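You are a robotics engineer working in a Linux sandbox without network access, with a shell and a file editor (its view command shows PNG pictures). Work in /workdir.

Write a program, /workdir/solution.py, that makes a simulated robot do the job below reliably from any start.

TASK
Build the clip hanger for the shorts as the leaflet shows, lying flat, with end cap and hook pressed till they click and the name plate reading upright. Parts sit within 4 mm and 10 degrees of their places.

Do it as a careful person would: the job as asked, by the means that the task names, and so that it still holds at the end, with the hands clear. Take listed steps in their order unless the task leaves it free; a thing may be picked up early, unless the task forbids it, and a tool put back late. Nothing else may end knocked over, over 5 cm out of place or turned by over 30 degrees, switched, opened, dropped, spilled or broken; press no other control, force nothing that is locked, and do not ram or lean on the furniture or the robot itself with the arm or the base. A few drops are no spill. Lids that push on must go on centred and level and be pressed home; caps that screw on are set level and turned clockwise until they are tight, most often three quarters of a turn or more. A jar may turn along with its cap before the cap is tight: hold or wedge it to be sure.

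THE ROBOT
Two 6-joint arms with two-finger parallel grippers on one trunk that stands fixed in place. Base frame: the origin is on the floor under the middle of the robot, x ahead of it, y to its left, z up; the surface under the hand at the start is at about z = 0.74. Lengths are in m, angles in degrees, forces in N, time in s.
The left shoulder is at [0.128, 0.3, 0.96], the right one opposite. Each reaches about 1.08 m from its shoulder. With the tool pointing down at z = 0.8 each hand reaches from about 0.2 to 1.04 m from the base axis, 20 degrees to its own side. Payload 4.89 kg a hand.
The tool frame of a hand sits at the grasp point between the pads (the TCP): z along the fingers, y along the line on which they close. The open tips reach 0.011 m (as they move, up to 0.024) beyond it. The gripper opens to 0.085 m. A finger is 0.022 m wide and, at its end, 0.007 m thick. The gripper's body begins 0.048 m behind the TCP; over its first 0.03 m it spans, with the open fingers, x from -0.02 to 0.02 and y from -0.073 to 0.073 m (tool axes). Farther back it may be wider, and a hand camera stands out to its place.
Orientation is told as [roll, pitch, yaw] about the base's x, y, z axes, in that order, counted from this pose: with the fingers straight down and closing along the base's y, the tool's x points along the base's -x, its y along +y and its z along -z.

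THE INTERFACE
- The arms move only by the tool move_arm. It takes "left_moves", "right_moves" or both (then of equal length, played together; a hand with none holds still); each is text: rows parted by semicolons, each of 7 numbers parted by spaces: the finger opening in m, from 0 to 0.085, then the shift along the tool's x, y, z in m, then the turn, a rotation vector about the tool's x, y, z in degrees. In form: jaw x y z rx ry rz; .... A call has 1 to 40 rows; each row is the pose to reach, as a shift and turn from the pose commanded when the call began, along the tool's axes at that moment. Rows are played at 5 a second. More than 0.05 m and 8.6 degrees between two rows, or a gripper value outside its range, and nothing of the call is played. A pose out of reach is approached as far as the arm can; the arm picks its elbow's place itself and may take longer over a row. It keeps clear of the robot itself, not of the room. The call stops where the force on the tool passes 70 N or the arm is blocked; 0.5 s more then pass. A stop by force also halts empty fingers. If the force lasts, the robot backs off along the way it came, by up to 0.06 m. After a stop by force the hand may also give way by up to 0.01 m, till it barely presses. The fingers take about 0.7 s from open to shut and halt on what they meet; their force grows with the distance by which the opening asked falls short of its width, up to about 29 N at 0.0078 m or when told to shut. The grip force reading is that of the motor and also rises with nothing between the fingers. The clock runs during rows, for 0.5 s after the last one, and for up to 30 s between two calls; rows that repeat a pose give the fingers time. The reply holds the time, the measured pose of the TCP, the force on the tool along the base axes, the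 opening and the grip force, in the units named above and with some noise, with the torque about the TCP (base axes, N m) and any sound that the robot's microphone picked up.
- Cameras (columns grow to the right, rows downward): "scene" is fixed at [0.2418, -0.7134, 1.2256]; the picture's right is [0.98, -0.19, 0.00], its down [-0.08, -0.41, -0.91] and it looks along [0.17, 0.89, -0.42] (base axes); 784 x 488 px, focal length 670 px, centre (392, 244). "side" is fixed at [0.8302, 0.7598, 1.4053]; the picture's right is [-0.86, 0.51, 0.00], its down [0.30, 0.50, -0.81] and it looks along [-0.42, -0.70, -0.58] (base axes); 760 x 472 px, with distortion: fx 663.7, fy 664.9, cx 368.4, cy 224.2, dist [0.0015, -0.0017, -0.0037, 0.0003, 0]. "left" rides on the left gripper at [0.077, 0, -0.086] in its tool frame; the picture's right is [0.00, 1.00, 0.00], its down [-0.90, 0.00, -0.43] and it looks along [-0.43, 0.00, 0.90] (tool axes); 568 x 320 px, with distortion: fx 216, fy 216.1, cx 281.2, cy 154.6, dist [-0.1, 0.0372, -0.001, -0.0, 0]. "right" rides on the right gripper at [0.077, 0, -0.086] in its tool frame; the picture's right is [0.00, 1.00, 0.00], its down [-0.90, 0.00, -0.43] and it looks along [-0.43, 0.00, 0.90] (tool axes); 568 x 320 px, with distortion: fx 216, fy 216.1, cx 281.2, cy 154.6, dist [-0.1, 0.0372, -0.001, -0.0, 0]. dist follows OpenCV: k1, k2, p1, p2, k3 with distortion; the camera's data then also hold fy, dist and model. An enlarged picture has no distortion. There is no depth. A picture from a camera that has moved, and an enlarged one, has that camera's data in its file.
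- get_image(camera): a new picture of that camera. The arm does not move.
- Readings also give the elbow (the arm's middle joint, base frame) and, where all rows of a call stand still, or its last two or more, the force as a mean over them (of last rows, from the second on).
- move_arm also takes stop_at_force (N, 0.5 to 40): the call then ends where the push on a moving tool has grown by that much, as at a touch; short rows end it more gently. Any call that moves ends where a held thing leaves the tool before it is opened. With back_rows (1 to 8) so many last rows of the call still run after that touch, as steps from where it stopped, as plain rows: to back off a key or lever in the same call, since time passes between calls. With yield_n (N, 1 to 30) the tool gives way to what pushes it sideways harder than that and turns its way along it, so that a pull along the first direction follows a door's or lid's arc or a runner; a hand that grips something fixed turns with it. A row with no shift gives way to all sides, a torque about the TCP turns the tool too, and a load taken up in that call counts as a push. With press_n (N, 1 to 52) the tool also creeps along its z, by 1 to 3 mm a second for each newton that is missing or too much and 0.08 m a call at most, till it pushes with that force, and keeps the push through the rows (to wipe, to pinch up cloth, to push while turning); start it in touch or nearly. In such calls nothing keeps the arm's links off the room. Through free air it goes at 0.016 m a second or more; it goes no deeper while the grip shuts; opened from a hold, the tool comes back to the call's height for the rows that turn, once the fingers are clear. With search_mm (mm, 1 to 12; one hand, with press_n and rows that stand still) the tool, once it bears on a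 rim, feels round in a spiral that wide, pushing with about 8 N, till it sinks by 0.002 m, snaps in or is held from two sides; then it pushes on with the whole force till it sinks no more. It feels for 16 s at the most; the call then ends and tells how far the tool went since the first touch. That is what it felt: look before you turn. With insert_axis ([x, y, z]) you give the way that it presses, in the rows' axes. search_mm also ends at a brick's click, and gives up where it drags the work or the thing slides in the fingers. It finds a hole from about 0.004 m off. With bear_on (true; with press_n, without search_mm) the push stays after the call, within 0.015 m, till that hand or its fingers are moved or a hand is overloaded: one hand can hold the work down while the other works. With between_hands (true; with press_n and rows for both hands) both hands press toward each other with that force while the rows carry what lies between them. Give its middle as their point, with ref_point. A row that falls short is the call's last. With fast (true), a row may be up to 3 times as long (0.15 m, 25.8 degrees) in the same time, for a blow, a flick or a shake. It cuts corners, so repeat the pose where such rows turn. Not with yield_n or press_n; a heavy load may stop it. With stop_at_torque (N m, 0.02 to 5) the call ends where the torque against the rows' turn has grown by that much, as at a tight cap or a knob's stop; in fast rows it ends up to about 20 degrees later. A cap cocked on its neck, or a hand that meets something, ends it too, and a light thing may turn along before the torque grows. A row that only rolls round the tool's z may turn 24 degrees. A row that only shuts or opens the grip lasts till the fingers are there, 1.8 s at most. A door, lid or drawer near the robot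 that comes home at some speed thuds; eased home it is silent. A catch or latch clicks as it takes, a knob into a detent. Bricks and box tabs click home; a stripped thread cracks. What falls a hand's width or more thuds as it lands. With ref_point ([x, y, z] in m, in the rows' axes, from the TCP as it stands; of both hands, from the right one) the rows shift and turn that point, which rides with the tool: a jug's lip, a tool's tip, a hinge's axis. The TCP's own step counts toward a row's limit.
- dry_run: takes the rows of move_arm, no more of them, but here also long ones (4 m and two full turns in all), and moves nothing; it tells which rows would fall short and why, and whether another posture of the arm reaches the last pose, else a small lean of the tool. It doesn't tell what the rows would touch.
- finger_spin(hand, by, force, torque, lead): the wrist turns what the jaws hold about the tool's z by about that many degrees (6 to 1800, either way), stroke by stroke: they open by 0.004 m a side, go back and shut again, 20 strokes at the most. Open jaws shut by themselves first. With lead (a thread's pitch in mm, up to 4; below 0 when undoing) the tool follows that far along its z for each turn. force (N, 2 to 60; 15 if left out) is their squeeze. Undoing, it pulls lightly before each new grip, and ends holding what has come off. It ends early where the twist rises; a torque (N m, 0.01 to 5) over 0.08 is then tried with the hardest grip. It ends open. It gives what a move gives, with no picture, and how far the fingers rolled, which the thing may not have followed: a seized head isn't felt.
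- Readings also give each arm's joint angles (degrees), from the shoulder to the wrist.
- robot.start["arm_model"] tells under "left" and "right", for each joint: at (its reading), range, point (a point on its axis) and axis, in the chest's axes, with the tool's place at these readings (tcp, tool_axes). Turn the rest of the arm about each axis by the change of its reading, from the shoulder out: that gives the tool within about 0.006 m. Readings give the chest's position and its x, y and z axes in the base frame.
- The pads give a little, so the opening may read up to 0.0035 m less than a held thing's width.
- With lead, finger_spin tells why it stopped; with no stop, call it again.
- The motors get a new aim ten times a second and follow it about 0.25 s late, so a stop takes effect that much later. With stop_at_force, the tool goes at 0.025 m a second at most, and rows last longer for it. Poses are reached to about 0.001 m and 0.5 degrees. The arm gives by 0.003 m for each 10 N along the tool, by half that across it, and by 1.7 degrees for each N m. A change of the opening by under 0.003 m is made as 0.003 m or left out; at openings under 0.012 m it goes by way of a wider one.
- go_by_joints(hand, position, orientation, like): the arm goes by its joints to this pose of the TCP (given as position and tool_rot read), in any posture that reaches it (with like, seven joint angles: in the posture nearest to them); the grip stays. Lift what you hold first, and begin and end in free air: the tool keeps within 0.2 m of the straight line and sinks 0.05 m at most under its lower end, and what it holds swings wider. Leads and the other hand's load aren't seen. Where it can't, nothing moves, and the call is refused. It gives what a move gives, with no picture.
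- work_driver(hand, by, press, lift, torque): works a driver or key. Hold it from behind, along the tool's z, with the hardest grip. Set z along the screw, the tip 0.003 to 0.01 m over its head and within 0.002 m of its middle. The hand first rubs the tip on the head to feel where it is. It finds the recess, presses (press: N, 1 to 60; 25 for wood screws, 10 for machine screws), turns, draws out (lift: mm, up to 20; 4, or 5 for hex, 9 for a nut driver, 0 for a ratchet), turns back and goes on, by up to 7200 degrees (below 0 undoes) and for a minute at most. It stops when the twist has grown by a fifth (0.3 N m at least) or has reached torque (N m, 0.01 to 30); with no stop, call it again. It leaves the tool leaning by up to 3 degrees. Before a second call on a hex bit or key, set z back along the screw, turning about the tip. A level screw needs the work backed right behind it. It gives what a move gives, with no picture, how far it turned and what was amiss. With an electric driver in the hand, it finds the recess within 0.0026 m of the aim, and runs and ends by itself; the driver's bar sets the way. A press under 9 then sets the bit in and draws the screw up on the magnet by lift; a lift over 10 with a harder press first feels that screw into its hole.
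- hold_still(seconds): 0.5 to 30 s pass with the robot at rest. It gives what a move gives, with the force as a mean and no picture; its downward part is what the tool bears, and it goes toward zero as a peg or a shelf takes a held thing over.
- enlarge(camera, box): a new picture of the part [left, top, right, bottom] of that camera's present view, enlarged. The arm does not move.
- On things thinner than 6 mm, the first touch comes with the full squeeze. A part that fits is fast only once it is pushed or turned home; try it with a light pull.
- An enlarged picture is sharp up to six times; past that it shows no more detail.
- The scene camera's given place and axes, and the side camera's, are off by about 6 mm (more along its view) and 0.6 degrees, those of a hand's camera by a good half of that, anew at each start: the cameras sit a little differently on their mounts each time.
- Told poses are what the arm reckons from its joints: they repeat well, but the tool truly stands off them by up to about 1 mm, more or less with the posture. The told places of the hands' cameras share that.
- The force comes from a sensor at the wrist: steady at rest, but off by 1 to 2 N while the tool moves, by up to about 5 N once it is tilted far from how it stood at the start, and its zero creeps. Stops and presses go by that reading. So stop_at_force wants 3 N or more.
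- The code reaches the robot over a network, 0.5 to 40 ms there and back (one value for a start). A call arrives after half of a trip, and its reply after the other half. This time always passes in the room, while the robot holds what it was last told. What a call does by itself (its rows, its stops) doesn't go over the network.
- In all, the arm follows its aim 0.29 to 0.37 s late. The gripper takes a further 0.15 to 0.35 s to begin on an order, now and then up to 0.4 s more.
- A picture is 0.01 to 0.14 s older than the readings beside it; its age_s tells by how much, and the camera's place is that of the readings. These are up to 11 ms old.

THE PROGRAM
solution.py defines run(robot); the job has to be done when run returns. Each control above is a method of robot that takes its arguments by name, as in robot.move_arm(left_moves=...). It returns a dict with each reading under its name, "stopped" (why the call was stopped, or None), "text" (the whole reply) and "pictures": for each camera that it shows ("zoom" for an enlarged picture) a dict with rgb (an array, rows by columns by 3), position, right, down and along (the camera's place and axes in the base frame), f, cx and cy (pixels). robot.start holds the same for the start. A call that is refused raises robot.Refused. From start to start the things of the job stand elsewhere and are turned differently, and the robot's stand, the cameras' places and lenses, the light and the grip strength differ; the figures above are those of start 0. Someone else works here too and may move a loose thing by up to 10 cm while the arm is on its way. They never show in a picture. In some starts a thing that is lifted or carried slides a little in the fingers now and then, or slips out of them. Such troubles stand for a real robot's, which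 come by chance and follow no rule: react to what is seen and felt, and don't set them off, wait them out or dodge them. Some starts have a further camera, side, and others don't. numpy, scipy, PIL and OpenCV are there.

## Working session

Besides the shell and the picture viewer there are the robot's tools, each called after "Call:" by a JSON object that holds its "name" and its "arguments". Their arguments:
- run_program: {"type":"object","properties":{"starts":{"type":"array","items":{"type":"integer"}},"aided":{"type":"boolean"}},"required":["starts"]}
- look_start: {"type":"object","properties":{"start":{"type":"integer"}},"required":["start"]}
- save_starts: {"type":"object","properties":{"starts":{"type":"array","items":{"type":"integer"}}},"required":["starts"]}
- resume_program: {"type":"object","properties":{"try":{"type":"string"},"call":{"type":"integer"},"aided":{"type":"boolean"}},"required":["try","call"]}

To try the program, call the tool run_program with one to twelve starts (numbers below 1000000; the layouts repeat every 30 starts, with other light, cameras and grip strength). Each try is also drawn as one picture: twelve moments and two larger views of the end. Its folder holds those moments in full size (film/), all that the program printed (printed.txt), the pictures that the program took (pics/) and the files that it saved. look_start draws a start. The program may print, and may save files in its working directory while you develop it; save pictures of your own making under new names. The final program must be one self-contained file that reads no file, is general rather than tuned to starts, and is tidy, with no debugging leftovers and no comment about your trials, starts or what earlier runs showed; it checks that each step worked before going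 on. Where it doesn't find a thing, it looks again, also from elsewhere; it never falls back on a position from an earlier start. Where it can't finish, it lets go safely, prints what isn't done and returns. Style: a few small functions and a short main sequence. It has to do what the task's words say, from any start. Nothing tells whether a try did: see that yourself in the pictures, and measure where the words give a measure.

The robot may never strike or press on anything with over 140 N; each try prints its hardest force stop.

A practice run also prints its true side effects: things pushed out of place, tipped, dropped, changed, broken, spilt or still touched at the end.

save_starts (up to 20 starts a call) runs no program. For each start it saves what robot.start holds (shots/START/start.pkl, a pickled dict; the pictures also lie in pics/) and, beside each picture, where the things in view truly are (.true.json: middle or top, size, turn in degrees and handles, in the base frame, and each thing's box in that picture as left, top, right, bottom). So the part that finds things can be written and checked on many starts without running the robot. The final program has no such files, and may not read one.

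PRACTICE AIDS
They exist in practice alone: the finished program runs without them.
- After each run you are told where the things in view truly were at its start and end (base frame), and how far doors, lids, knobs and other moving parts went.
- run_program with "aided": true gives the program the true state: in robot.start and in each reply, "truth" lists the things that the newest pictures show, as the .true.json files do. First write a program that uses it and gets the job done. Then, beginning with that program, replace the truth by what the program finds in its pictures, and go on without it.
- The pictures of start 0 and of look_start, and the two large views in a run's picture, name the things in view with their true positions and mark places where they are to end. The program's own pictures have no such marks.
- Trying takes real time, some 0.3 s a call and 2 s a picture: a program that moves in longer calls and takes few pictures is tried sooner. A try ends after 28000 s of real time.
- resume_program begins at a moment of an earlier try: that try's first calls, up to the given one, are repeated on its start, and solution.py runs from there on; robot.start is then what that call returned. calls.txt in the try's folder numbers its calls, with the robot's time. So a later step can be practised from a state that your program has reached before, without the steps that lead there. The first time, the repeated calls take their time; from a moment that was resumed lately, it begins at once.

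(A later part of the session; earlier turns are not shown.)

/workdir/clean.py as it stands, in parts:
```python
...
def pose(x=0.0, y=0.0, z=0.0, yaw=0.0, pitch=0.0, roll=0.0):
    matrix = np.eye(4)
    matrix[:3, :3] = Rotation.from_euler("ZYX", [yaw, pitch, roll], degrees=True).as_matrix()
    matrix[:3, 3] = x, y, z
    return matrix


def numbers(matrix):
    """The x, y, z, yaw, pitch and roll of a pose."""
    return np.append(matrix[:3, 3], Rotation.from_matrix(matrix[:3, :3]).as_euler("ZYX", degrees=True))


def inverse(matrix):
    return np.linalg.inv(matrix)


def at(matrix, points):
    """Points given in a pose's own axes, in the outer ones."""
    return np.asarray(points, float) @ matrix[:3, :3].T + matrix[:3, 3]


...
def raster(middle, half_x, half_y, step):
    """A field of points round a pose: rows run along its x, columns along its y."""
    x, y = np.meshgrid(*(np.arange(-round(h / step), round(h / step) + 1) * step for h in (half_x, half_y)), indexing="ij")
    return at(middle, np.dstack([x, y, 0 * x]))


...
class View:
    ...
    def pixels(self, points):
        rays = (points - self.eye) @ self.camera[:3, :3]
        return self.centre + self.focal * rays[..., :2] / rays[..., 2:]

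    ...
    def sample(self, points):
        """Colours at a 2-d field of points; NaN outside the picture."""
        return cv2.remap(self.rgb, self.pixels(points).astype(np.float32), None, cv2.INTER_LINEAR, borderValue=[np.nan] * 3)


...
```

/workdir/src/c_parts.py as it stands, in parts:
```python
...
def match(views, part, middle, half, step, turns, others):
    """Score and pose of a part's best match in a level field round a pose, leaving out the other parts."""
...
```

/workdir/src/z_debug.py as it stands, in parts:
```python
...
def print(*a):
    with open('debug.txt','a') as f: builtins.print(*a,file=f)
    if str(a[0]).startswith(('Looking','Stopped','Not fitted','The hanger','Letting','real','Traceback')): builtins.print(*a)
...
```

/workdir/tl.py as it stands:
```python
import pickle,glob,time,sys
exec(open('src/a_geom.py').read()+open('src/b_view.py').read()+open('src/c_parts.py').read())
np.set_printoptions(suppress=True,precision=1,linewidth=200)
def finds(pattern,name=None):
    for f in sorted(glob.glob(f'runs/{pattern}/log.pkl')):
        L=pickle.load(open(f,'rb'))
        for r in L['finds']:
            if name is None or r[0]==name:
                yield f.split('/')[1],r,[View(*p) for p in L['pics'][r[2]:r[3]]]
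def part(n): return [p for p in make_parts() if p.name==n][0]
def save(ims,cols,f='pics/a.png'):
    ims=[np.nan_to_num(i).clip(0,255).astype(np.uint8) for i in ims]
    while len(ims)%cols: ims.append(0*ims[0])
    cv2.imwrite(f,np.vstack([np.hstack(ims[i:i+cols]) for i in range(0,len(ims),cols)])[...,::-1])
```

```bash
cd /workdir; cat > t12.py <<'E'
from tl import *
ims=[]
for run,r,views in finds('019*','cube'):
    if len(views)<2 or len(ims)>=16: continue
    if run=='019_start1' and r[2]>52: continue
    P=r[5]; P=P@pose(yaw=(numbers(P)[3]%90)-numbers(P)[3]); v=views[1]
    for k in range(4):
        if at(inverse(P),v.eye)[0]<0 and at(inverse(P),v.eye)[1]>0: break
        P=P@pose(yaw=90)
    walls=[v.sample(raster(P@pose(yaw=y)@pose(-8,pitch=90),8,8,0.125)) for y in (0,-90)]
    c=v.pixels(P[:3,3]).astype(int); crop=cv2.getRectSubPix(v.rgb,(129,129),tuple(map(float,c)))
    ims.append(np.hstack([crop]+walls))
    print(run,r[2],[(np.median(w[16:-16,16:-16],axis=(0,1)),w[52:77,52:77].mean(axis=(0,1))) for w in walls])
save(ims,3)
E
python3 t12.py | sed 's/array//g; s/dtype=float32//g'; for s in 0 1 3 4 5 6; do echo "== $s"; awk '/^thread|^press|^set_in name/{p=1; print $1,$2} /^set_in (cube|sl|ri|le)|^recover/{p=0} p&&/stopped/{print "   ",$0}' runs/019_start$s/debug.txt | sed 's/  */ /g; s/stopped in row.*/STOP/' | uniq | head -24 | cut -c1-120; done
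```

```text
019_start0 33 [(([133.7,  42.5,  34.7], ), ([118.4,  32.8,  30.8], )), (([161.7,  44.9,  36.6], ), ([162.1,  45. ,  36.6], ))]
019_start0 53 [(([136.9,  44.4,  36. ], ), ([136.8,  43.5,  35.5], )), (([150.8,  43.5,  35.8], ), ([102.5,  20.8,  18.7], ))]
019_start1 42 [(([93.1, 33.5, 26.6], ), ([81.9, 26.3, 25. ], )), (([87. , 33.7, 26.9], ), ([87. , 33.8, 26.7], ))]
019_start1 50 [(([181.7, 160.6, 111.4], ), ([181.8, 160.5, 111.4], )), (([65.3, 28.4, 21.7], ), ([62.2, 27.1, 20.6], ))]
019_start3 26 [(([133.2,  42.9,  34.4], ), ([111. ,  31.7,  29.2], )), (([136.8,  40.3,  31.7], ), ([136.5,  39.8,  31. ], ))]
019_start3 37 [(([129.9,  42.9,  34.6], ), ([130.3,  42.4,  34.6], )), (([128.2,  39.6,  31.9], ), ([78.2, 14.1, 12. ], ))]
019_start4 46 [(([139.5,  44.1,  36.7], ), ([115.5,  33.4,  31.4], )), (([132.2,  42.4,  35. ], ), ([131.4,  41.8,  34.4], ))]
019_start4 57 [(([133. ,  43.1,  35.8], ), ([132.9,  42.4,  34.8], )), (([122.1,  42. ,  34.9], ), ([96.8, 27.6, 26.4], ))]
019_start5 47 [(([124.4,  46. ,  37.3], ), ([109.2,  33.9,  32.1], )), (([103.1,  36.6,  28.8], ), ([103.5,  36.4,  28.7], ))]
019_start5 58 [(([130. ,  47.1,  38.4], ), ([130.,  47.,  38.], )), (([102.3,  37.8,  30.6], ), ([68. , 14.5, 13. ], ))]
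019_start6 40 [(([91.9, 33. , 25.5], ), ([80. , 24.8, 23. ], )), (([86.6, 36.1, 28.2], ), ([86.1, 35.9, 28.1], ))]
019_start6 51 [(([94.9, 32.9, 24.9], ), ([94.4, 32.3, 24.4], )), (([89.1, 34.3, 27.4], ), ([57.1, 10.8,  9.2], ))]
== 0
thread rod
 t369 right [399.9 -85.3 748.7 90. 0. -0. ] err [-1.32 0.28 -0.09 -0.02 0.1 0. ] F [ 0.4 -1.4 -0.3] w 13.9 STOP
press_cap end
press_hook hook
set_in name
== 1
thread rod
 t277 right [ 449.9 -185. 748.7 90. 0. -0. ] err [-1.73 0.42 0.14 -0.09 0.2 0. ] F [1.9 0.3 0. ] w 14.0 STOP
press_cap end
== 3
thread rod
press_cap end
 t287 left [452.1 202.5 749. 90. 0. -0. ] err [ 6.88 0.2 -0.22 -0.2 0.1 0.1 ] F [-0.6 1. -0.2] w 15.7 STOP
 t290 left [453.6 202.5 749. 90. 0. -0. ] err [ 6.28 0.51 -0.12 -0.2 -0.6 -0.1 ] F [-0.7 0.8 0. ] w 15.7 STOP
 t293 left [452.1 202.5 747.5 90. 0. -0. ] err [ 5.61 -0.26 0.18 -0.2 -0.2 0.2 ] F [-0.6 2. 0.1] w 15.7 STOP
 t296 left [452.1 202.5 750.5 90. 0. -0. ] err [ 4.68 -0.7 0.28 -0.1 -0.6 0.1 ] F [-0.7 0.5 -0.3] w 15.7 STOP
press_hook hook
set_in name
 t423 right [512.8 25.5 764.9 -89.9 -0. 0. ] err [ 0.29 -0.61 2.94 0.18 0.1 0.2 ] F [ 1.5 -1.2 0.5] w 14.9 STOP
 t426 right [512.8 26.3 764.9 -89.9 -0. 0. ] err [-0.51 0.1 3.34 0.18 0.1 0.2 ] F [ 0. -0.4 1.1] w 14.9 STOP
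 t429 right [512. 25.5 764.9 -89.9 -0. 0. ] err [-0.11 0.29 3.14 0.18 0.1 0.2 ] F [ 1.1 -0.8 0.8] w 14.9 STOP
 t432 right [513.6 25.5 764.9 -89.9 -0. 0. ] err [-0.31 -0.25 3.44 0.18 0.1 0.1 ] F [ 1. -0.6 1.4] w 14.9 STOP
 t436 right [512.8 24.7 764.9 -89.9 -0. 0. ] err [-0.11 0.19 2.24 0.18 0.1 0.2 ] F [0.3 0. 0.7] w 14.9 STOP
 t439 right [512. 26.3 764.9 -89.9 -0. 0. ] err [-0.11 0.39 3.04 0.18 0.1 0.2 ] F [ 0.2 -0.9 1.4] w 14.9 STOP
 t442 right [513.6 26.3 764.9 -89.9 -0. 0. ] err [-0.51 -0. 3.24 0.18 0.1 0.2 ] F [ 0.3 -0.4 1.5] w 14.9 STOP
set_in name
== 4
thread rod
 t374 right [ 550.1 -241.2 748.8 90. -0. -0. ] err [-67.24 -0.4 0.47 -0.12 0.1 -0.2 ] F [-1.2 0.9 0.2] w 13.9 STOP
 t378 right [ 550.1 -241.2 748.8 89.7 -0. -0. ] err [-56.41 -0.53 0.17 0.23 -0.2 0.3 ] F [-0.8 1.1 0.2] w 13.9 STOP
 t385 right [ 550.1 -235.2 748.8 90. -0.4 -0. ] err [-2.33 0.75 0.19 -0.32 0.45 0.2 ] F [ 0.8 -1.3 -0.1] w 13.9 STOP
press_cap end
press_hook hook
set_in name
 t545 right [610.8 -71.8 762.8 -89.9 -0. 0. ] err [-0.06 0.09 1.07 -0.09 0.4 -0.1 ] F [-0.4 0. 1.1] w 14.9 STOP
set_in name
== 5
thread rod
 t395 right [ 400.6 -190.9 749.3 90.1 -0. -0. ] err [-195.25 0.18 0.15 0.18 0.1 -0.3 ] F [-0.2 -0.9 -0.8] w 5.8 STOP
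 t398 right [ 400.6 -190.9 749.3 89.6 -0. -0. ] err [-194.4 -2.33 -0.25 -0.12 0. 0.4 ] F [-0.5 -0.7 -0.6] w 5.8 STOP
press_cap end
press_hook hook
set_in name
 t590 right [462.1 -19.9 765.3 90. -0. -0. ] err [ 0.1 -0.62 3.85 -0.11 0.3 0. ] F [-0.5 0.2 0.9] w 14.7 STOP
 t593 right [462.1 -20.7 765.3 90. -0. -0. ] err [ 0.06 0.64 4.45 -0.11 -0.1 -0.1 ] F [ 0.4 -0.2 1.1] w 14.7 STOP
 t597 right [462.9 -19.9 765.3 90. -0. -0. ] err [ 0.3 0.24 3.85 -0.11 -0.2 -0.1 ] F [-0.1 0.4 1.1] w 14.7 STOP
 t600 right [461.3 -19.9 765.3 90. -0. -0. ] err [ 0.01 0.04 3.85 -0.11 -0.2 -0.1 ] F [-0.3 -0.4 0.6] w 14.7 STOP
 t603 right [462.1 -19.1 765.3 90. -0. -0. ] err [ 0.1 -0.16 3.45 -0.11 -0.2 -0.1 ] F [-0.7 -0.6 0.1] w 14.7 STOP
 t607 right [462.9 -20.7 765.3 90. -0. -0. ] err [-0.54 -0.06 4.55 -0.11 -0.1 -0.1 ] F [ 0.2 -0.5 1.3] w 14.7 STOP
 t610 right [461.3 -20.7 765.3 90. -0. -0. ] err [-0.24 0.34 4.65 -0.11 -0.1 -0.1 ] F [-0.1 -0.7 1.3] w 14.7 STOP
 t614 right [462.9 -19.1 765.3 90. -0. -0. ] err [-0.2 0.64 3.35 -0.11 -0.2 -0.1 ] F [-0.6 -0.4 0.5] w 14.7 STOP
 t618 right [461.3 -19.1 763.3 90. -0. -0. ] err [-0. -0.42 1.75 -0.11 0.3 0. ] F [ 0.1 -0.6 1.2] w 14.7 STOP
set_in name
== 6
thread rod
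 t388 right [ 450.2 -240. 749. 90.1 0. -0. ] err [-78.99 -0. 0.5 0.23 0.2 0. ] F [0.2 0.4 0.4] w 14.0 STOP
 t391 right [ 450.2 -240. 749. 89.7 0. -0. ] err [-80.99 0.15 0.2 -0.22 -0.3 0.1 ] F [-0.2 1. 1.7] w 14.0 STOP
press_cap end
press_hook hook
set_in name
 t574 right [509.5 -71.2 765. -90.1 -0. 0. ] err [-0.27 0.12 3.1 0.09 -0.1 -0. ] F [0.3 0. 1.1] w 14.8 STOP
 t577 right [509.5 -70.4 765. -90.1 -0. 0. ] err [ 0.53 -0.28 3.2 0.09 -0.1 -0. ] F [0.6 0. 1.6] w 14.8 STOP
 t581 right [508.7 -71.2 765. -90.1 -0. 0. ] err [ 0.77 0.22 2.9 0.09 -0.2 -0. ] F [-0.1 -0.3 1.3] w 14.8 STOP
 t584 right [510.3 -71.2 765. -90.1 -0. 0. ] err [ 0.77 -0.08 3.1 0.09 -0.2 -0. ] F [ 0.2 -0.4 0.4] w 14.8 STOP
 t588 right [509.5 -72. 765. -90.1 -0. 0. ] err [ 0.47 0.22 2.5 0.09 -0.2 -0. ] F [ 0.3 -1.2 1.1] w 14.8 STOP
 t591 right [508.7 -70.4 765. -90.1 -0. 0. ] err [-0.17 -0.08 3.1 0.09 -0.1 -0. ] F [ 0.5 -0.5 1.1] w 14.8 STOP
 t595 right [510.3 -70.4 765. -90.1 -0. 0. ] err [-0.08 0.52 2.9 0.09 -0.1 -0. ] F [ 0.1 -0.1 1.5] w 14.8 STOP
 t598 right [508.7 -72. 765. -90.1 -0. 0. ] err [ 0.27 0.12 2.5 0.09 -0.2 -0. ] F [ 0.4 -0.6 0.8] w 14.8 STOP
 t602 right [510.3 -72. 765. -90.1 -0. 0. ] err [ 0.27 0.02 2.6 0.09 -0.2 -0. ] F [ 0.7 -0.9 1. ] w 14.8 STOP
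 t605 right [509.5 -69.6 765. -90.1 -0. 0. ] err [ 0.13 0.22 3.3 0.09 -0.1 -0. ] F [ 0. -0.1 1.1] w 14.8 STOP
 t608 right [507.9 -71.2 765. -90.1 -0. 0. ] err [-0.37 0.12 3.1 0.09 -0.1 -0. ] F [0.3 0.1 1.2] w 14.8 STOP
 t612 right [511.1 -71.2 765. -90.1 -0. 0. ] err [ 0.72 -0.18 3. 0.09 -0.1 -0. ] F [ 0. -0.7 1.1] w 14.8 STOP
set_in name
```

View /workdir/pics/a.png

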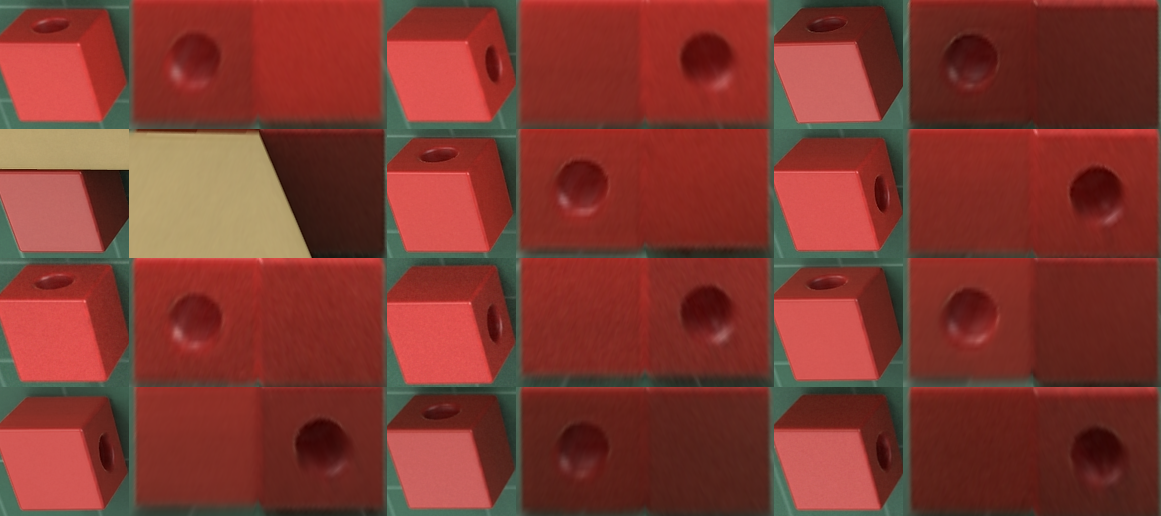

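```bash
cd /workdir; cat > t13.py <<'E'
import re,glob,sys
from tl import *
num=lambda s: np.array([float(x) for x in s.split()])
G={'sleeve':0,'right clip':-17,'left clip':-17,'cube':4.5}
for f in sorted(glob.glob(f'runs/{sys.argv[1]}/debug.txt')):
    hist=[]; out={'left':[],'right':[]}; prev=None
    for l in open(f):
        m=re.match(r'\s+t\d+ (\w+) \[(.*?)\] err \[(.*?)\]',l)
        if m: hist.append(pose(*num(m[2]))@pose(*num(m[3]))); continue
        m=re.match(r'\s+find (.*?) \((\w+)\) pic \d+ sc \S+ \[(.*?)\]',l)
        if m:
            P=pose(*num(m[3]))
            if m[1] in G and len(hist)>=4 and 'seat err [' in l and prev and prev[0]==m[1]:
                lat=at(inverse(hist[-1]),P[:3,3]); pick=at(inverse(hist[1]),prev[1][:3,3])
                out[m[2]].append(f"{m[1][-6:]} ψ{numbers(hist[1])[3]:.0f}>{numbers(hist[-1])[3]:.0f} y{lat[1]:+.1f} x{lat[0]-pick[0]:+.1f}")
            hist=[]; prev=(m[1],P)
    for a in out: print(f.split('/')[1],a,' | '.join(out[a]))
E
python3 t13.py '019*'
```

```text
019_start0 left t clip ψ-72>-0 y-1.5 x-1.1 | t clip ψ-0>0 y-1.0 x-0.1
019_start0 right sleeve ψ90>90 y+0.4 x-0.2 | t clip ψ-94>0 y+0.2 x+0.4 | sleeve ψ88>90 y+0.2 x+1.0 | cube ψ-90>0 y+0.2 x+0.2
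019_start1 left t clip ψ-77>-0 y-0.2 x+1.2 | t clip ψ-1>-0 y-0.0 x+0.5
019_start1 right sleeve ψ90>90 y-0.1 x-0.6 | t clip ψ47>0 y+0.2 x-0.3 | cube ψ1>-0 y-0.3 x-0.6
019_start3 left t clip ψ75>-0 y+0.8 x+0.7
019_start3 right sleeve ψ90>90 y-0.3 x+0.0 | t clip ψ57>-0 y+0.1 x+0.4 | cube ψ-90>-0 y-0.1 x+0.5
019_start4 left t clip ψ-119>-0 y+0.0 x+2.9 | t clip ψ1>0 y+0.0 x+0.1
019_start4 right sleeve ψ86>90 y+0.2 x+0.3 | t clip ψ40>0 y-0.6 x+0.2 | t clip ψ0>-0 y-0.4 x+0.3 | cube ψ-90>-0 y-0.4 x-0.3
019_start5 left t clip ψ147>-0 y+0.9 x+2.8 | t clip ψ-0>0 y+1.0 x-0.4 | t clip ψ-1>0 y+0.7 x+0.2 | t clip ψ-0>0 y+0.8 x+0.1
019_start5 right sleeve ψ90>90 y-0.4 x+0.5 | t clip ψ37>0 y-0.1 x+0.9 | cube ψ-90>-0 y-0.0 x+0.0
019_start6 left t clip ψ-106>-0 y-0.7 x-0.5
019_start6 right sleeve ψ90>90 y-0.1 x+0.6 | sleeve ψ90>90 y+0.1 x-0.0 | t clip ψ64>-0 y+0.2 x+0.1 | t clip ψ0>0 y+0.2 x-0.2 | cube ψ-90>0 y+0.5 x+0.6
```

```bash
cd /workdir && ls && cat mk.sh && wc -l src/*.py && cat src/a_geom.py src/b_view.py
```

```text
cal0_left.npy
cal0_right.npy
clean.py
gcal.py
gcal2.py
lib0.py
meas.py
meas2.py
mk.sh
mont.py
old
pics
runs
shots
solution.py
src
start0
t1.py
t10.py
t11.py
t12.py
t13.py
t2.py
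t3.py
t4.py
t5.py
t6.py
t7.py
t8.py
t9.py
tl.py
#!/bin/bash
cd /workdir; cat src/a_geom.py src/b_view.py src/c_parts.py src/d_arm.py src/e_job.py > clean.py
if [ "$1" = clean ]; then cp clean.py solution.py; else cat clean.py src/z_debug.py > solution.py; fi
python3 -c "import solution"; wc -l clean.py
  104 src/a_geom.py
   97 src/b_view.py
  146 src/c_parts.py
  133 src/d_arm.py
  326 src/e_job.py
   26 src/t_play.py
   71 src/z_debug.py
  903 total
"""Builds the clip hanger of the leaflet, lying flat on the green mat.

Lengths are in mm and angles in degrees. A pose is a 4 x 4 matrix. The frame's own x points
to the hook and its y to the end cap; every other part is gripped across its own y.
"""
from dataclasses import dataclass

import cv2
import numpy as np
from scipy.ndimage import gaussian_filter1d
from scipy.optimize import least_squares
from scipy.spatial.transform import Rotation

TABLE = 740                     # about where the work surface is
MAT = (210, 340, 6)             # half depth, half width and thickness of the mat
MAT_RGB = np.array([75.0, 115.0, 95.0])
GRID = 20                       # spacing of the lines on the mat
CONTRAST = np.array([[0.3, 1, 0], [0.4, -1, 1], [0.3, 0, -1]])   # brightness and two colour differences
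TIP = 24                        # from the TCP to the tips of nearly shut fingers
OPEN = 85
CARRY = 30                      # height of the fingertips at which a load clears all on the mat


class Trouble(Exception):
    """A step did not go as planned."""


# ---------------------------------------------------------------- geometry

def pose(x=0.0, y=0.0, z=0.0, yaw=0.0, pitch=0.0, roll=0.0):
    matrix = np.eye(4)
    matrix[:3, :3] = Rotation.from_euler("ZYX", [yaw, pitch, roll], degrees=True).as_matrix()
    matrix[:3, 3] = x, y, z
    return matrix


def numbers(matrix):
    """The x, y, z, yaw, pitch and roll of a pose."""
    return np.append(matrix[:3, 3], Rotation.from_matrix(matrix[:3, :3]).as_euler("ZYX", degrees=True))


def inverse(matrix):
    return np.linalg.inv(matrix)


def at(matrix, points):
    """Points given in a pose's own axes, in the outer ones."""
    return np.asarray(points, float) @ matrix[:3, :3].T + matrix[:3, 3]


def wrap(angle, period=360):
    return (angle + period / 2) % period - period / 2


def box(x0, x1, y0, y1):
    """Corners, counterclockwise as in all outlines."""
    return np.array([(x0, y0), (x1, y0), (x1, y1), (x0, y1)], float)


def mirrored(*corners):
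    """The outline whose half on the -y side has these corners."""
    return np.array([*corners, *[(x, -y) for x, y in corners[::-1]]], float)


def wire(half, *path):
    """The outline of a band of this half width along a path."""
    path = np.array(path, float)
    steps = np.diff(path, axis=0)
    sides = steps[:, ::-1] * [1, -1] / np.linalg.norm(steps, axis=1)[:, None]
    mitre = np.vstack([sides[:1], sides]) + np.vstack([sides, sides[-1:]])
    mitre *= 2 * half / (mitre ** 2).sum(axis=1)[:, None]
    return np.vstack([path + mitre, (path - mitre)[::-1]])


def lifted(points, z=0.0):
    return np.insert(np.asarray(points, float), 2, z, axis=-1)


def rim(outline, z=0.0):
    """Points along an outline, about 1 mm apart, and the outward normals there."""
    points, normals = [], []
    for start, end in zip(outline, np.roll(outline, -1, axis=0)):
        length = np.linalg.norm(end - start)
        for share in (np.arange(int(length)) + 0.5) / max(int(length), 1):
            points.append(start + share * (end - start))
            normals.append((end - start)[::-1] * [1, -1] / length)
    return lifted(points, z), lifted(normals)


def raster(middle, half_x, half_y, step):
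    """A field of points round a pose: rows run along its x, columns along its y."""
    x, y = np.meshgrid(*(np.arange(-round(h / step), round(h / step) + 1) * step for h in (half_x, half_y)), indexing="ij")
    return at(middle, np.dstack([x, y, 0 * x]))


def room(outlines, points):
    """How far each point lies outside all of the outlines, seen from above."""
    corner = np.array([-200, -1000])
    free = np.ones((2000, 1600), np.uint8)
    for outline in outlines:
        cv2.fillPoly(free, [np.int32(np.round(outline[:, :2] - corner))], 0)
    x, y = np.moveaxis(np.int32(np.round(points[..., :2] - corner)), -1, 0)
    return cv2.distanceTransform(free, cv2.DIST_L2, 5)[y, x]


# ---------------------------------------------------------------- pictures

class View:
    """A picture, its colours evened out by the mat's, and its camera as corrected by `mount`."""

    def __init__(self, picture, mount=np.eye(4)):
        rgb = picture["rgb"].astype(np.float32)
        green = (rgb[..., 1] > 1.15 * rgb[..., 0] + 3) & (rgb[..., 1] > rgb[..., 2])
        self.rgb = rgb * (MAT_RGB / np.median(rgb[green], axis=0)).astype(np.float32) if green.mean() > 0.03 else rgb
        self.focal, self.centre = picture["f"], np.array([picture["cx"], picture["cy"]])
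        self.told = pose(*1000 * np.array(picture["position"]))
        self.told[:3, :3] = Rotation.from_matrix(np.transpose([picture[k] for k in ("right", "down", "along")])).as_matrix()
        self.correct(mount)

    def correct(self, mount):
        self.camera = self.told @ mount
        self.eye = self.camera[:3, 3]
        return self

    def pixels(self, points):
        rays = (points - self.eye) @ self.camera[:3, :3]
        return self.centre + self.focal * rays[..., :2] / rays[..., 2:]

    def ground(self, pixels, z):
        rays = lifted((pixels - self.centre) / self.focal, 1) @ self.camera[:3, :3].T
        return self.eye + rays * (z - self.eye[2]) / rays[..., 2:]

    def sample(self, points):
        """Colours at a 2-d field of points; NaN outside the picture."""
        return cv2.remap(self.rgb, self.pixels(points).astype(np.float32), None, cv2.INTER_LINEAR, borderValue=[np.nan] * 3)


def mosaic(views, points):
    """Colours at the points, each from the view that looks most straight down on it."""
    colours = np.array([view.sample(points) for view in views])
    slant = np.array([np.linalg.norm(points - view.eye, axis=-1) for view in views]) + 1e4 * np.isnan(colours[..., 0])
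    return np.take_along_axis(colours, slant.argmin(axis=0)[None, ..., None], 0)[0]


def likeness(colours, colour):
    """How well each pixel matches a kind of surface, 0 to 1."""
    r, g, b = np.moveaxis(np.log(colours + 8), -1, 0)

    def over(value, limit, soft):
        return np.nan_to_num(np.clip((value - limit) / soft + 0.5, 0, 1))

    grey = over(r - g, -0.13, 0.12) * over(b - r, -0.14, 0.08) * over(r - b, -0.25, 0.1)
    return {"mat": over(g - r, 0.13, 0.12) * over(g - b, 0.02, 0.06),
            "wood": over(r - b, 0.42, 0.2) * over(g - r, -0.6, 0.1),
            "red": over(r - g, 0.7, 0.2),
            "blue": over(b - g, 0.13, 0.1) * over(b - r, 0.25, 0.1),
            "grey": grey,
            "black": grey * over(-g, -4.65, 0.3),
            "metal": grey * over(g, 4.4, 0.3)}[colour].astype(np.float32)


def grid_lines(view, mat):
    """Pixels on the mat's printed lines: those across its x, and those across its y."""
    middle = view.ground(np.array(view.rgb.shape[1::-1]) / 2, mat[2, 3])
    step = 0.25
    points = raster(pose(*middle, numbers(mat)[3]), 100, 100, step)
    colours = np.nan_to_num(view.sample(points))
    bare = cv2.erode(likeness(cv2.blur(colours, (9, 9)), "mat"), np.ones((21, 21))) > 0.5
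    light = np.log(colours.sum(axis=-1) + 10)
    for axis, (image, mask, field) in enumerate([(light, bare, points), (light.T, bare.T, points.swapaxes(0, 1))]):
        strips = gaussian_filter1d(gaussian_filter1d(image, 8, axis=1)[:, ::16], 2, axis=0)
        flanks = np.maximum(np.roll(strips, 7, axis=0), np.roll(strips, -7, axis=0))
        before, here, after = strips[:-2], strips[1:-1], strips[2:]
        peak = (here > before) & (here >= after) & (mask[:, ::16] & (strips > flanks + 0.02))[1:-1]
        shift = (before - after)[peak] / (before - 2 * here + after)[peak] / 2
        yield view.pixels(field[1:-1, ::16][peak] + np.outer(shift * step, mat[:3, axis]))


def fit_mount(views, mat):
    """The camera's error on its mount and the mat's pose that put all views' lines on one grid, and how nearly."""
    lines = [list(grid_lines(view, mat)) for view in views]

    def across(guess):
        mount, plane = pose(*guess[:6]), mat @ pose(0, 0, *guess[6:8])
        return [np.concatenate([view.correct(mount).ground(seen[axis], plane[2, 3]) - plane[:3, 3]
                                for view, seen in zip(views, lines)]) @ plane[:3, axis] for axis in (0, 1)]

    def phases(guess):
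        return np.array([np.exp(2j * np.pi * values / GRID).mean() for values in across(guess)])

    def misfit(guess, scale):
        off = np.concatenate([wrap(values - start, GRID) for values, start in zip(across(guess), guess[8:])])
        return np.append(scale * np.arctan(off / scale), guess[:8] / [5, 5, 5, 0.5, 0.5, 0.5, 5, 5])

    shifts = [np.array([a, b, 0, 0, 0, 0, 0, 0]) for a in range(-12, 13, 2) for b in range(-12, 13, 2)]
    guess = max(shifts, key=lambda shift: abs(phases(shift)).sum() - shift @ shift / 1000)
    guess = np.append(guess, np.angle(phases(guess)) / (2 * np.pi) * GRID)
    for scale in (3, 1, 0.4):
        guess = least_squares(misfit, guess, args=(scale,)).x
    return pose(*guess[:6]), mat @ pose(0, 0, *guess[6:8]), np.median(abs(misfit(guess, 10)))
```

```bash
cd /workdir && cat src/c_parts.py src/d_arm.py
```

```text
# ---------------------------------------------------------------- parts

@dataclass(eq=False)
class Part:
    """A part of the hanger. Its origin lies at half its height, on the axis of its hole or pin."""
    name: str
    colour: str
    outline: np.ndarray
    top: float                  # height over the origin at which the outline is seen
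    rise: float                 # height of the origin over the mat before it is built in
    seat: np.ndarray            # pose in the frame's axes when the hanger is built
    zone: np.ndarray = None     # what has to be free to fit it, in the frame's axes
    grip: np.ndarray = None     # pose of the fingertips in the part's axes
    width: float = 16           # opening of the fingers then
    period: float = 360         # turn after which it is the same
    marks: tuple = ()           # light and dark on its top, which tell its ends apart
    place: np.ndarray = None    # pose at which it was last seen
    seated: bool = False

    def footprint(self):
        return at(self.place, lifted(self.outline))

    def turns(self, step):
        """The turns to try when looking for it, so fine that its ends move by `step` each time."""
        period = 180 if self.marks else self.period
        return np.linspace(0, period, 4 * int(np.radians(period) * abs(self.outline).max() / step / 4 + 1), endpoint=False)


def make_parts():
    """The parts in the leaflet's order."""
    frame = mirrored((8, -30), (-16.5, -135), (-50, -135), (-50, -153), (-10, -153), (-3, -151), (1, -146), (50, -30))
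    hook = wire(1.9, (-55.3, 0), (5.5, 0), (16.6, -13.7), (27.7, -20.2), (40.6, -20.2), (50.1, -12.1),
                (53.3, 0), (50.1, 12.1), (40.6, 20.2), (27.3, 20.2))
    rod = mirrored((-170.3, -4), (-166.5, -5), (-152.5, -5), (-152.5, -2.1), (164.5, -2.1), (168, -1.3))
    cap = mirrored((-9.5, -7.8), (4.5, -7.8), (9.5, -3.8))
    text = ("      ###  #   #  ###  ####  ##### ###      ",
            "     ## ## #   # ## ## #  ##   #  ## ##     ",
            "     ##    #   # #   # #  ##   #  ##        ",
            "      #### ##### #   # ####    #   ####     ",
            "     #   # #   # ## ## #  #    #  #   #     ",
            "      ###  #   #  ###  #  ##   #   ###      ")
    label = (" " * 44,) * 4 + text + (" " * 44,) * 5
    return [Part("frame", "wood", frame, 7.7, 8, pose()),
            Part("sleeve", "black", box(-111, 111, -8, 8), 7.7, 8, pose(-40, yaw=90),
                 box(-70, -10, -135, 135), pose(z=-5), period=180),
            *[Part(f"{side} clip", "grey", box(-29, 29, -10.8, 10.8), 8, 8, pose(-50, y),
                   box(-85, -20, y - 32, y + 32), pose(-17, 0, -5), 22, marks=(" ####",))
              for side, y in (("right", -123), ("left", 123))],
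            Part("rod", "metal", rod, 1.1, 13, pose(-40, -3.5, yaw=90),
                 box(-68, -12, -520, 170), pose(-47, 0, -5.5), 6, marks=("#" + " " * 17, "#" * 18, "#" + " " * 17)),
            Part("end cap", "black", cap, 0, 6.8, pose(-40, 162.5, yaw=90),
                 box(-68, -12, -205, 205), pose(4, 0, -4.8), 15.5, marks=("     #", *["      "] * 3, "     #")),
            Part("cube", "red", box(-8, 8, -8, 8), 7.7, 8, pose(58.7),
                 box(50, 80, -30, 30), pose(4.5, 0, -5), period=90),
            Part("hook", "metal", hook, 0.9, 10, pose(90),
                 box(-30, 190, -40, 40), pose(-7.8, 0, -4.5, pitch=10), 5),
            Part("name plate", "blue", box(-22, 22, -7.5, 7.5), 5.7, 6, pose(21, z=9, yaw=-90),
                 box(10, 32, -25, 25), pose(), 15, marks=label)]


def stencil(outline, yaw, step):
    """Weights that average over an outline, and weights that average over a border round it."""
    half = int((np.linalg.norm(outline, axis=1).max() + 8) / step)
    corners = at(pose(yaw=yaw), lifted(outline))[:, 1::-1] / step + half
    fine = cv2.fillPoly(np.zeros((6 * half + 3,) * 2, np.uint8), [np.round(3 * corners + 1).astype(np.int32)], 255)
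    inside = cv2.resize(fine, (2 * half + 1,) * 2, interpolation=cv2.INTER_AREA).astype(np.float32)
    gap = cv2.distanceTransform((inside < 64).astype(np.uint8), cv2.DIST_L2, 3) * step
    border = ((gap > 2.5) & (gap < 7)).astype(np.float32)
    return inside / inside.sum(), border / border.sum()


def match(views, part, middle, half, step, turns, others):
    """Score and pose of a part's best match in a level field round a pose, leaving out the other parts."""
    field = raster(middle @ pose(z=part.top), *half, step)
    colours = mosaic(views, field)
    free = room([other.footprint() for other in others], field) > step
    fit = likeness(colours, part.colour) * free
    clean = 1 - np.maximum(fit, likeness(colours, "grey") * free) - np.isnan(colours[..., 0])
    found = []
    for yaw in turns:
        scores = sum(cv2.filter2D(image, -1, weights, borderType=cv2.BORDER_CONSTANT)
                     for image, weights in zip((fit, clean), stencil(part.outline, yaw, step))) - 1
        found.append((scores.max(), yaw, np.unravel_index(scores.argmax(), scores.shape)))
    score, yaw, cell = max(found)
    return score, right_way(views, part, middle @ pose(*at(inverse(middle), field[cell])[:2], yaw=yaw))


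def right_way(views, part, place):
    """The pose or its reverse, whichever the light and dark on the part's top agree with."""
    if not part.marks:
        return place
    half = part.outline.max(axis=0)
    light = np.nan_to_num(mosaic(views, raster(place @ pose(z=part.top), *half + 1, 0.25)))[..., 1]
    marks = np.float32([[sign == "#" for sign in row] for row in part.marks[::-1]]).T
    marks = cv2.GaussianBlur(cv2.resize(marks, np.int32(8 * half[::-1]), interpolation=cv2.INTER_NEAREST), (0, 0), 1.5)
    ahead, reverse = (cv2.matchTemplate(light, way, cv2.TM_CCOEFF_NORMED).max() for way in (marks, marks[::-1, ::-1]))
    return place if ahead > reverse else place @ pose(yaw=180)


def hole_way(view, place):
    """The cube's pose or its quarter turn, whichever has the hole along x: that wall is dark in its middle."""
    def darkness(turned):
        red = view.sample(raster(turned @ pose(-8, pitch=90), 6, 6, 0.5))[..., 0]
        return np.median(red) / red[9:16, 9:16].mean()

    return max(place, place @ pose(yaw=-90), key=darkness)


def edges(view, part, place, reach):
    """Points of a part's outline, where the picture shows its edge beside them, and which way is out."""
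    points, normals = rim(part.outline, part.top)
    world, out = at(place, points), normals @ place[:3, :3].T
    sight = (view.eye - world) / (view.eye - world)[:, 2:]
    offsets = np.arange(-reach - 1.5, reach + 1.6, 0.1)
    colours = view.sample(world[:, None] + out[:, None] * offsets[:, None])
    seen = ~np.isnan(colours).any(axis=(1, 2)) & ((sight * out).sum(axis=1) * part.top < 0.5)
    colours = gaussian_filter1d(np.nan_to_num(colours), 1, axis=0)
    blur = max(2.5, 7 * (view.eye[2] - place[2, 3]) / view.focal)
    change = np.linalg.norm(gaussian_filter1d(colours, blur, axis=1, order=1) @ CONTRAST, axis=-1)
    inside = likeness(gaussian_filter1d(colours, blur, axis=1), part.colour)
    score = change[:, 15:-15] * inside[:, 5:-25] * (1.3 - inside[:, 25:-5])
    found = offsets[15:-15][score.argmax(axis=1)]
    found[score.max(axis=1) < 0.2] = np.nan
    return points[seen], (world + out * found[:, None])[seen], out[seen]


def refine(views, part, place, level=True):
    """Fits a part's outline to the edges in the views. Gives the pose and the share of the outline that fits."""
    spread = np.array([20, 20, 0.001, 20, 0.001, 0.001] if level else [20, 20, 10, 20, 5, 3])
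    for reach in (3, 2, 1.5, 1):
        seen = [(view.eye, *edges(view, part, place, reach)) for view in views]

        def misfit(change, scale):
            offs = []
            for eye, points, found, out in seen:
                world = at(place @ pose(*change * spread), points)
                level_with = eye + (world - eye) * (found[:, 2:] - eye[2]) / (world[:, 2:] - eye[2])
                offs.append(np.nan_to_num(((found - level_with) * out).sum(axis=1), nan=reach))
            return np.append(scale * np.arctan(np.concatenate(offs) / scale), 3 * change)

        change = least_squares(misfit, np.zeros(6), args=(reach / 3,)).x
        offs = misfit(change, 10)[:-6]
        place = place @ pose(*change * spread)
    return place, np.sum(abs(offs) < 0.6) / max(len(offs), 20)


# ---------------------------------------------------------------- arms

class Arm:
    """One arm. Its pose is that of the fingertips' middle; unturned, it closes along y, camera toward the robot."""

    def __init__(self, robot, name):
        self.robot, self.name, self.side = robot, name, 1 if name == "left" else -1
        self.reply, self.jaw = robot.start, OPEN
        self.pose = self.measured()
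        self.lens = robot.start["pictures"][name]
        self.camera = inverse(self.pose) @ View(self.lens).told
        self.shoulder = 1000 * np.add(robot.start["arm_model"][name]["point"][0], robot.start["chest position"])
        self.mount, self.mat = np.eye(4), pose(550, 0, TABLE + MAT[2])

    def read(self, what):
        return np.array(self.reply[f"{self.name}_{what}"], float)

    def measured(self):
        return pose(*1000 * self.read("position"), *self.read("tool_rot")[::-1]) @ pose(z=-TIP)

    def opening(self):
        return 1000 * float(self.read("width"))

    def wrist(self, place):
        """How far the last joint stands from the middle of its range at this pose."""
        x, y, _ = place[:3, 3] - self.shoulder
        return wrap(numbers(place)[3] - np.degrees(np.arctan2(y, x) + self.side * np.arcsin(min(1, 134 / np.hypot(x, y)))))

    def move(self, goal, jaw=None, step=40, rest=1, loaded=False, **options):
        """Goes straight to a pose. Tells why the call was stopped, if it was."""
        self.jaw = self.jaw if jaw is None else jaw
        start, way = numbers(self.pose), numbers(goal) - numbers(self.pose)
        turn = self.wrist(goal) - self.wrist(self.pose)
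        way[3] = turn + wrap(way[3] - turn)
        count = int(np.ceil(max(np.linalg.norm(way[:3]) / step, np.linalg.norm(way[3:]) / 7, 1)))
        path = [pose(*start + way * min(k / count, 1)) for k in range(1, count + rest + 1)]
        while path:
            rows, path = path[:40], path[40:]
            self.reply = self.robot.move_arm(**{f"{self.name}_moves": ";".join(map(self.row, rows))}, **options)
            self.follow(rows[-1], loaded or path)
            if self.reply["stopped"]:
                return self.reply["stopped"]
        return None

    def row(self, place):
        tool = pose(z=TIP, pitch=180)
        change = inverse(self.pose @ tool) @ place @ tool
        values = [self.jaw / 1000, *change[:3, 3] / 1000, *Rotation.from_matrix(change[:3, :3]).as_rotvec(degrees=True)]
        return " ".join(f"{value:.5f}" for value in values)

    def follow(self, commanded, strained):
        """Keeps track of the commanded pose, from which the next rows count, by blending the readings in."""
        error = numbers(inverse(commanded) @ self.measured())
        trust = 1 if self.reply["stopped"] else 0 if strained else 1 if np.linalg.norm(error) > 2 else 0.3
        self.pose = commanded @ pose(*trust * error)

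    def reach(self, goal, **options):
        """A move through free air, which has to arrive."""
        stopped = self.move(goal, **options)
        if stopped or np.linalg.norm((self.pose - goal)[:3, 3]) > 8:
            raise Trouble(f"the {self.name} hand did not get where it should: {stopped or 'out of reach'}")

    def above(self, place, height=CARRY):
        """A pose, raised where it is lower than this over the mat."""
        return pose(z=max(0, self.mat[2, 3] + height - place[2, 3])) @ place

    def rise(self):
        if self.above(self.pose)[2, 3] > self.pose[2, 3] + 2:
            self.reach(self.above(self.pose), step=15, rest=0)

    def travel(self, goal, **options):
        """Rises clear of all on the mat, and goes to a pose or as near over it as stays clear."""
        self.rise()
        self.reach(self.above(goal), **options)

    def lower(self, goal, **options):
        """Goes to a pose on the mat from above, feeling for anything in the way."""
        self.travel(goal, **options)
        if self.move(goal, step=5, stop_at_force=5):
            raise Trouble(f"the {self.name} hand met something on its way down")

    def release(self, jaw):
        self.move(self.pose, jaw=jaw, rest=2)
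        self.rise()

    def stand_by(self):
        home = pose(420, self.side * 500, 1000)
        if np.linalg.norm(self.pose - home) > 5:
            self.travel(home, jaw=OPEN)

    def picture(self, points):
        """An enlarged picture of these points."""
        size = np.array(self.lens["rgb"].shape[1::-1])
        lens = np.array([[self.lens["f"], 0, self.lens["cx"]], [0, self.lens["f"], self.lens["cy"]], [0, 0, 1]])
        rays = at(inverse(self.pose @ self.camera @ self.mount), points)
        pixels = cv2.projectPoints(rays, np.zeros(3), np.zeros(3), lens, np.array(self.lens.get("dist", np.zeros(5))))[0][:, 0]
        corners = [*np.clip(pixels.min(axis=0), 0, size - 40), *np.clip(pixels.max(axis=0), 40, size)]
        return View(self.robot.enlarge(camera=self.name, box=[int(c) for c in corners])["pictures"]["zoom"], self.mount)

    def look(self, spot, half, eye):
        """A picture of a field round a pose, from a point in that pose's axes, or higher where the leaflet is near."""
        near_leaflet = max(0, at(inverse(self.mat) @ spot, eye)[0] - 0.7 * MAT[0])
        eye = np.add(eye, [0, 0, max(0, 1.5 * near_leaflet + 150 - eye[2])])
        hand = spot @ pose(pitch=11 + np.degrees(np.arctan2(eye[0], eye[2])))
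        hand[:3, 3] += at(spot, eye) - (hand @ self.camera)[:3, 3]
        self.travel(hand, jaw=OPEN, rest=2)
        return self.picture(at(spot, lifted(box(-half[0], half[0], -half[1], half[1]))))

    def find_mat(self):
        """Finds the mat roughly, from high above."""
        points = raster(self.mat, 400, 600, 4)
        for x in (420, 500, 340):
            self.reach(pose(x, 0, 1080), rest=2)
            green = likeness(self.picture(points[::100, ::150].reshape(-1, 3)).sample(points), "mat") > 0.5
            x, y, z = points[cv2.morphologyEx(np.uint8(green), cv2.MORPH_OPEN, np.ones((3, 3))) > 0].T
            if len(x) > MAT[0] * MAT[1] / 10:
                return pose(x.max() - MAT[0], (y.min() + y.max()) / 2, z[0])
        raise Trouble("the mat is not in sight")

    def calibrate(self, mat):
        """Finds how the camera sits on the hand, and the mat's height, from views of the mat's grid."""
        self.mat = mat
        for shift in (0, -40, 40):
            views = [self.look(mat @ pose(x + shift, self.side * y, yaw=self.side * yaw), (0.38 * eye[2], 0.8 * eye[2]), eye)
                     for x, y, yaw, eye in ((0, 220, 0, (-50, 0, 260)), (80, 200, 0, (20, 0, 170)), (90, -20, 0, (-85, 0, 160)),
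                                            (70, 120, 30, (-30, 0, 160)), (70, 120, -50, (-30, 0, 160)), (70, 120, -120, (-30, 0, 160)))]
            mount, plane, error = fit_mount(views, mat)
            if error < 0.4:
                self.mount, self.mat = mount, plane
                return
        raise Trouble(f"the {self.name} camera could not be set by the mat's grid")
```

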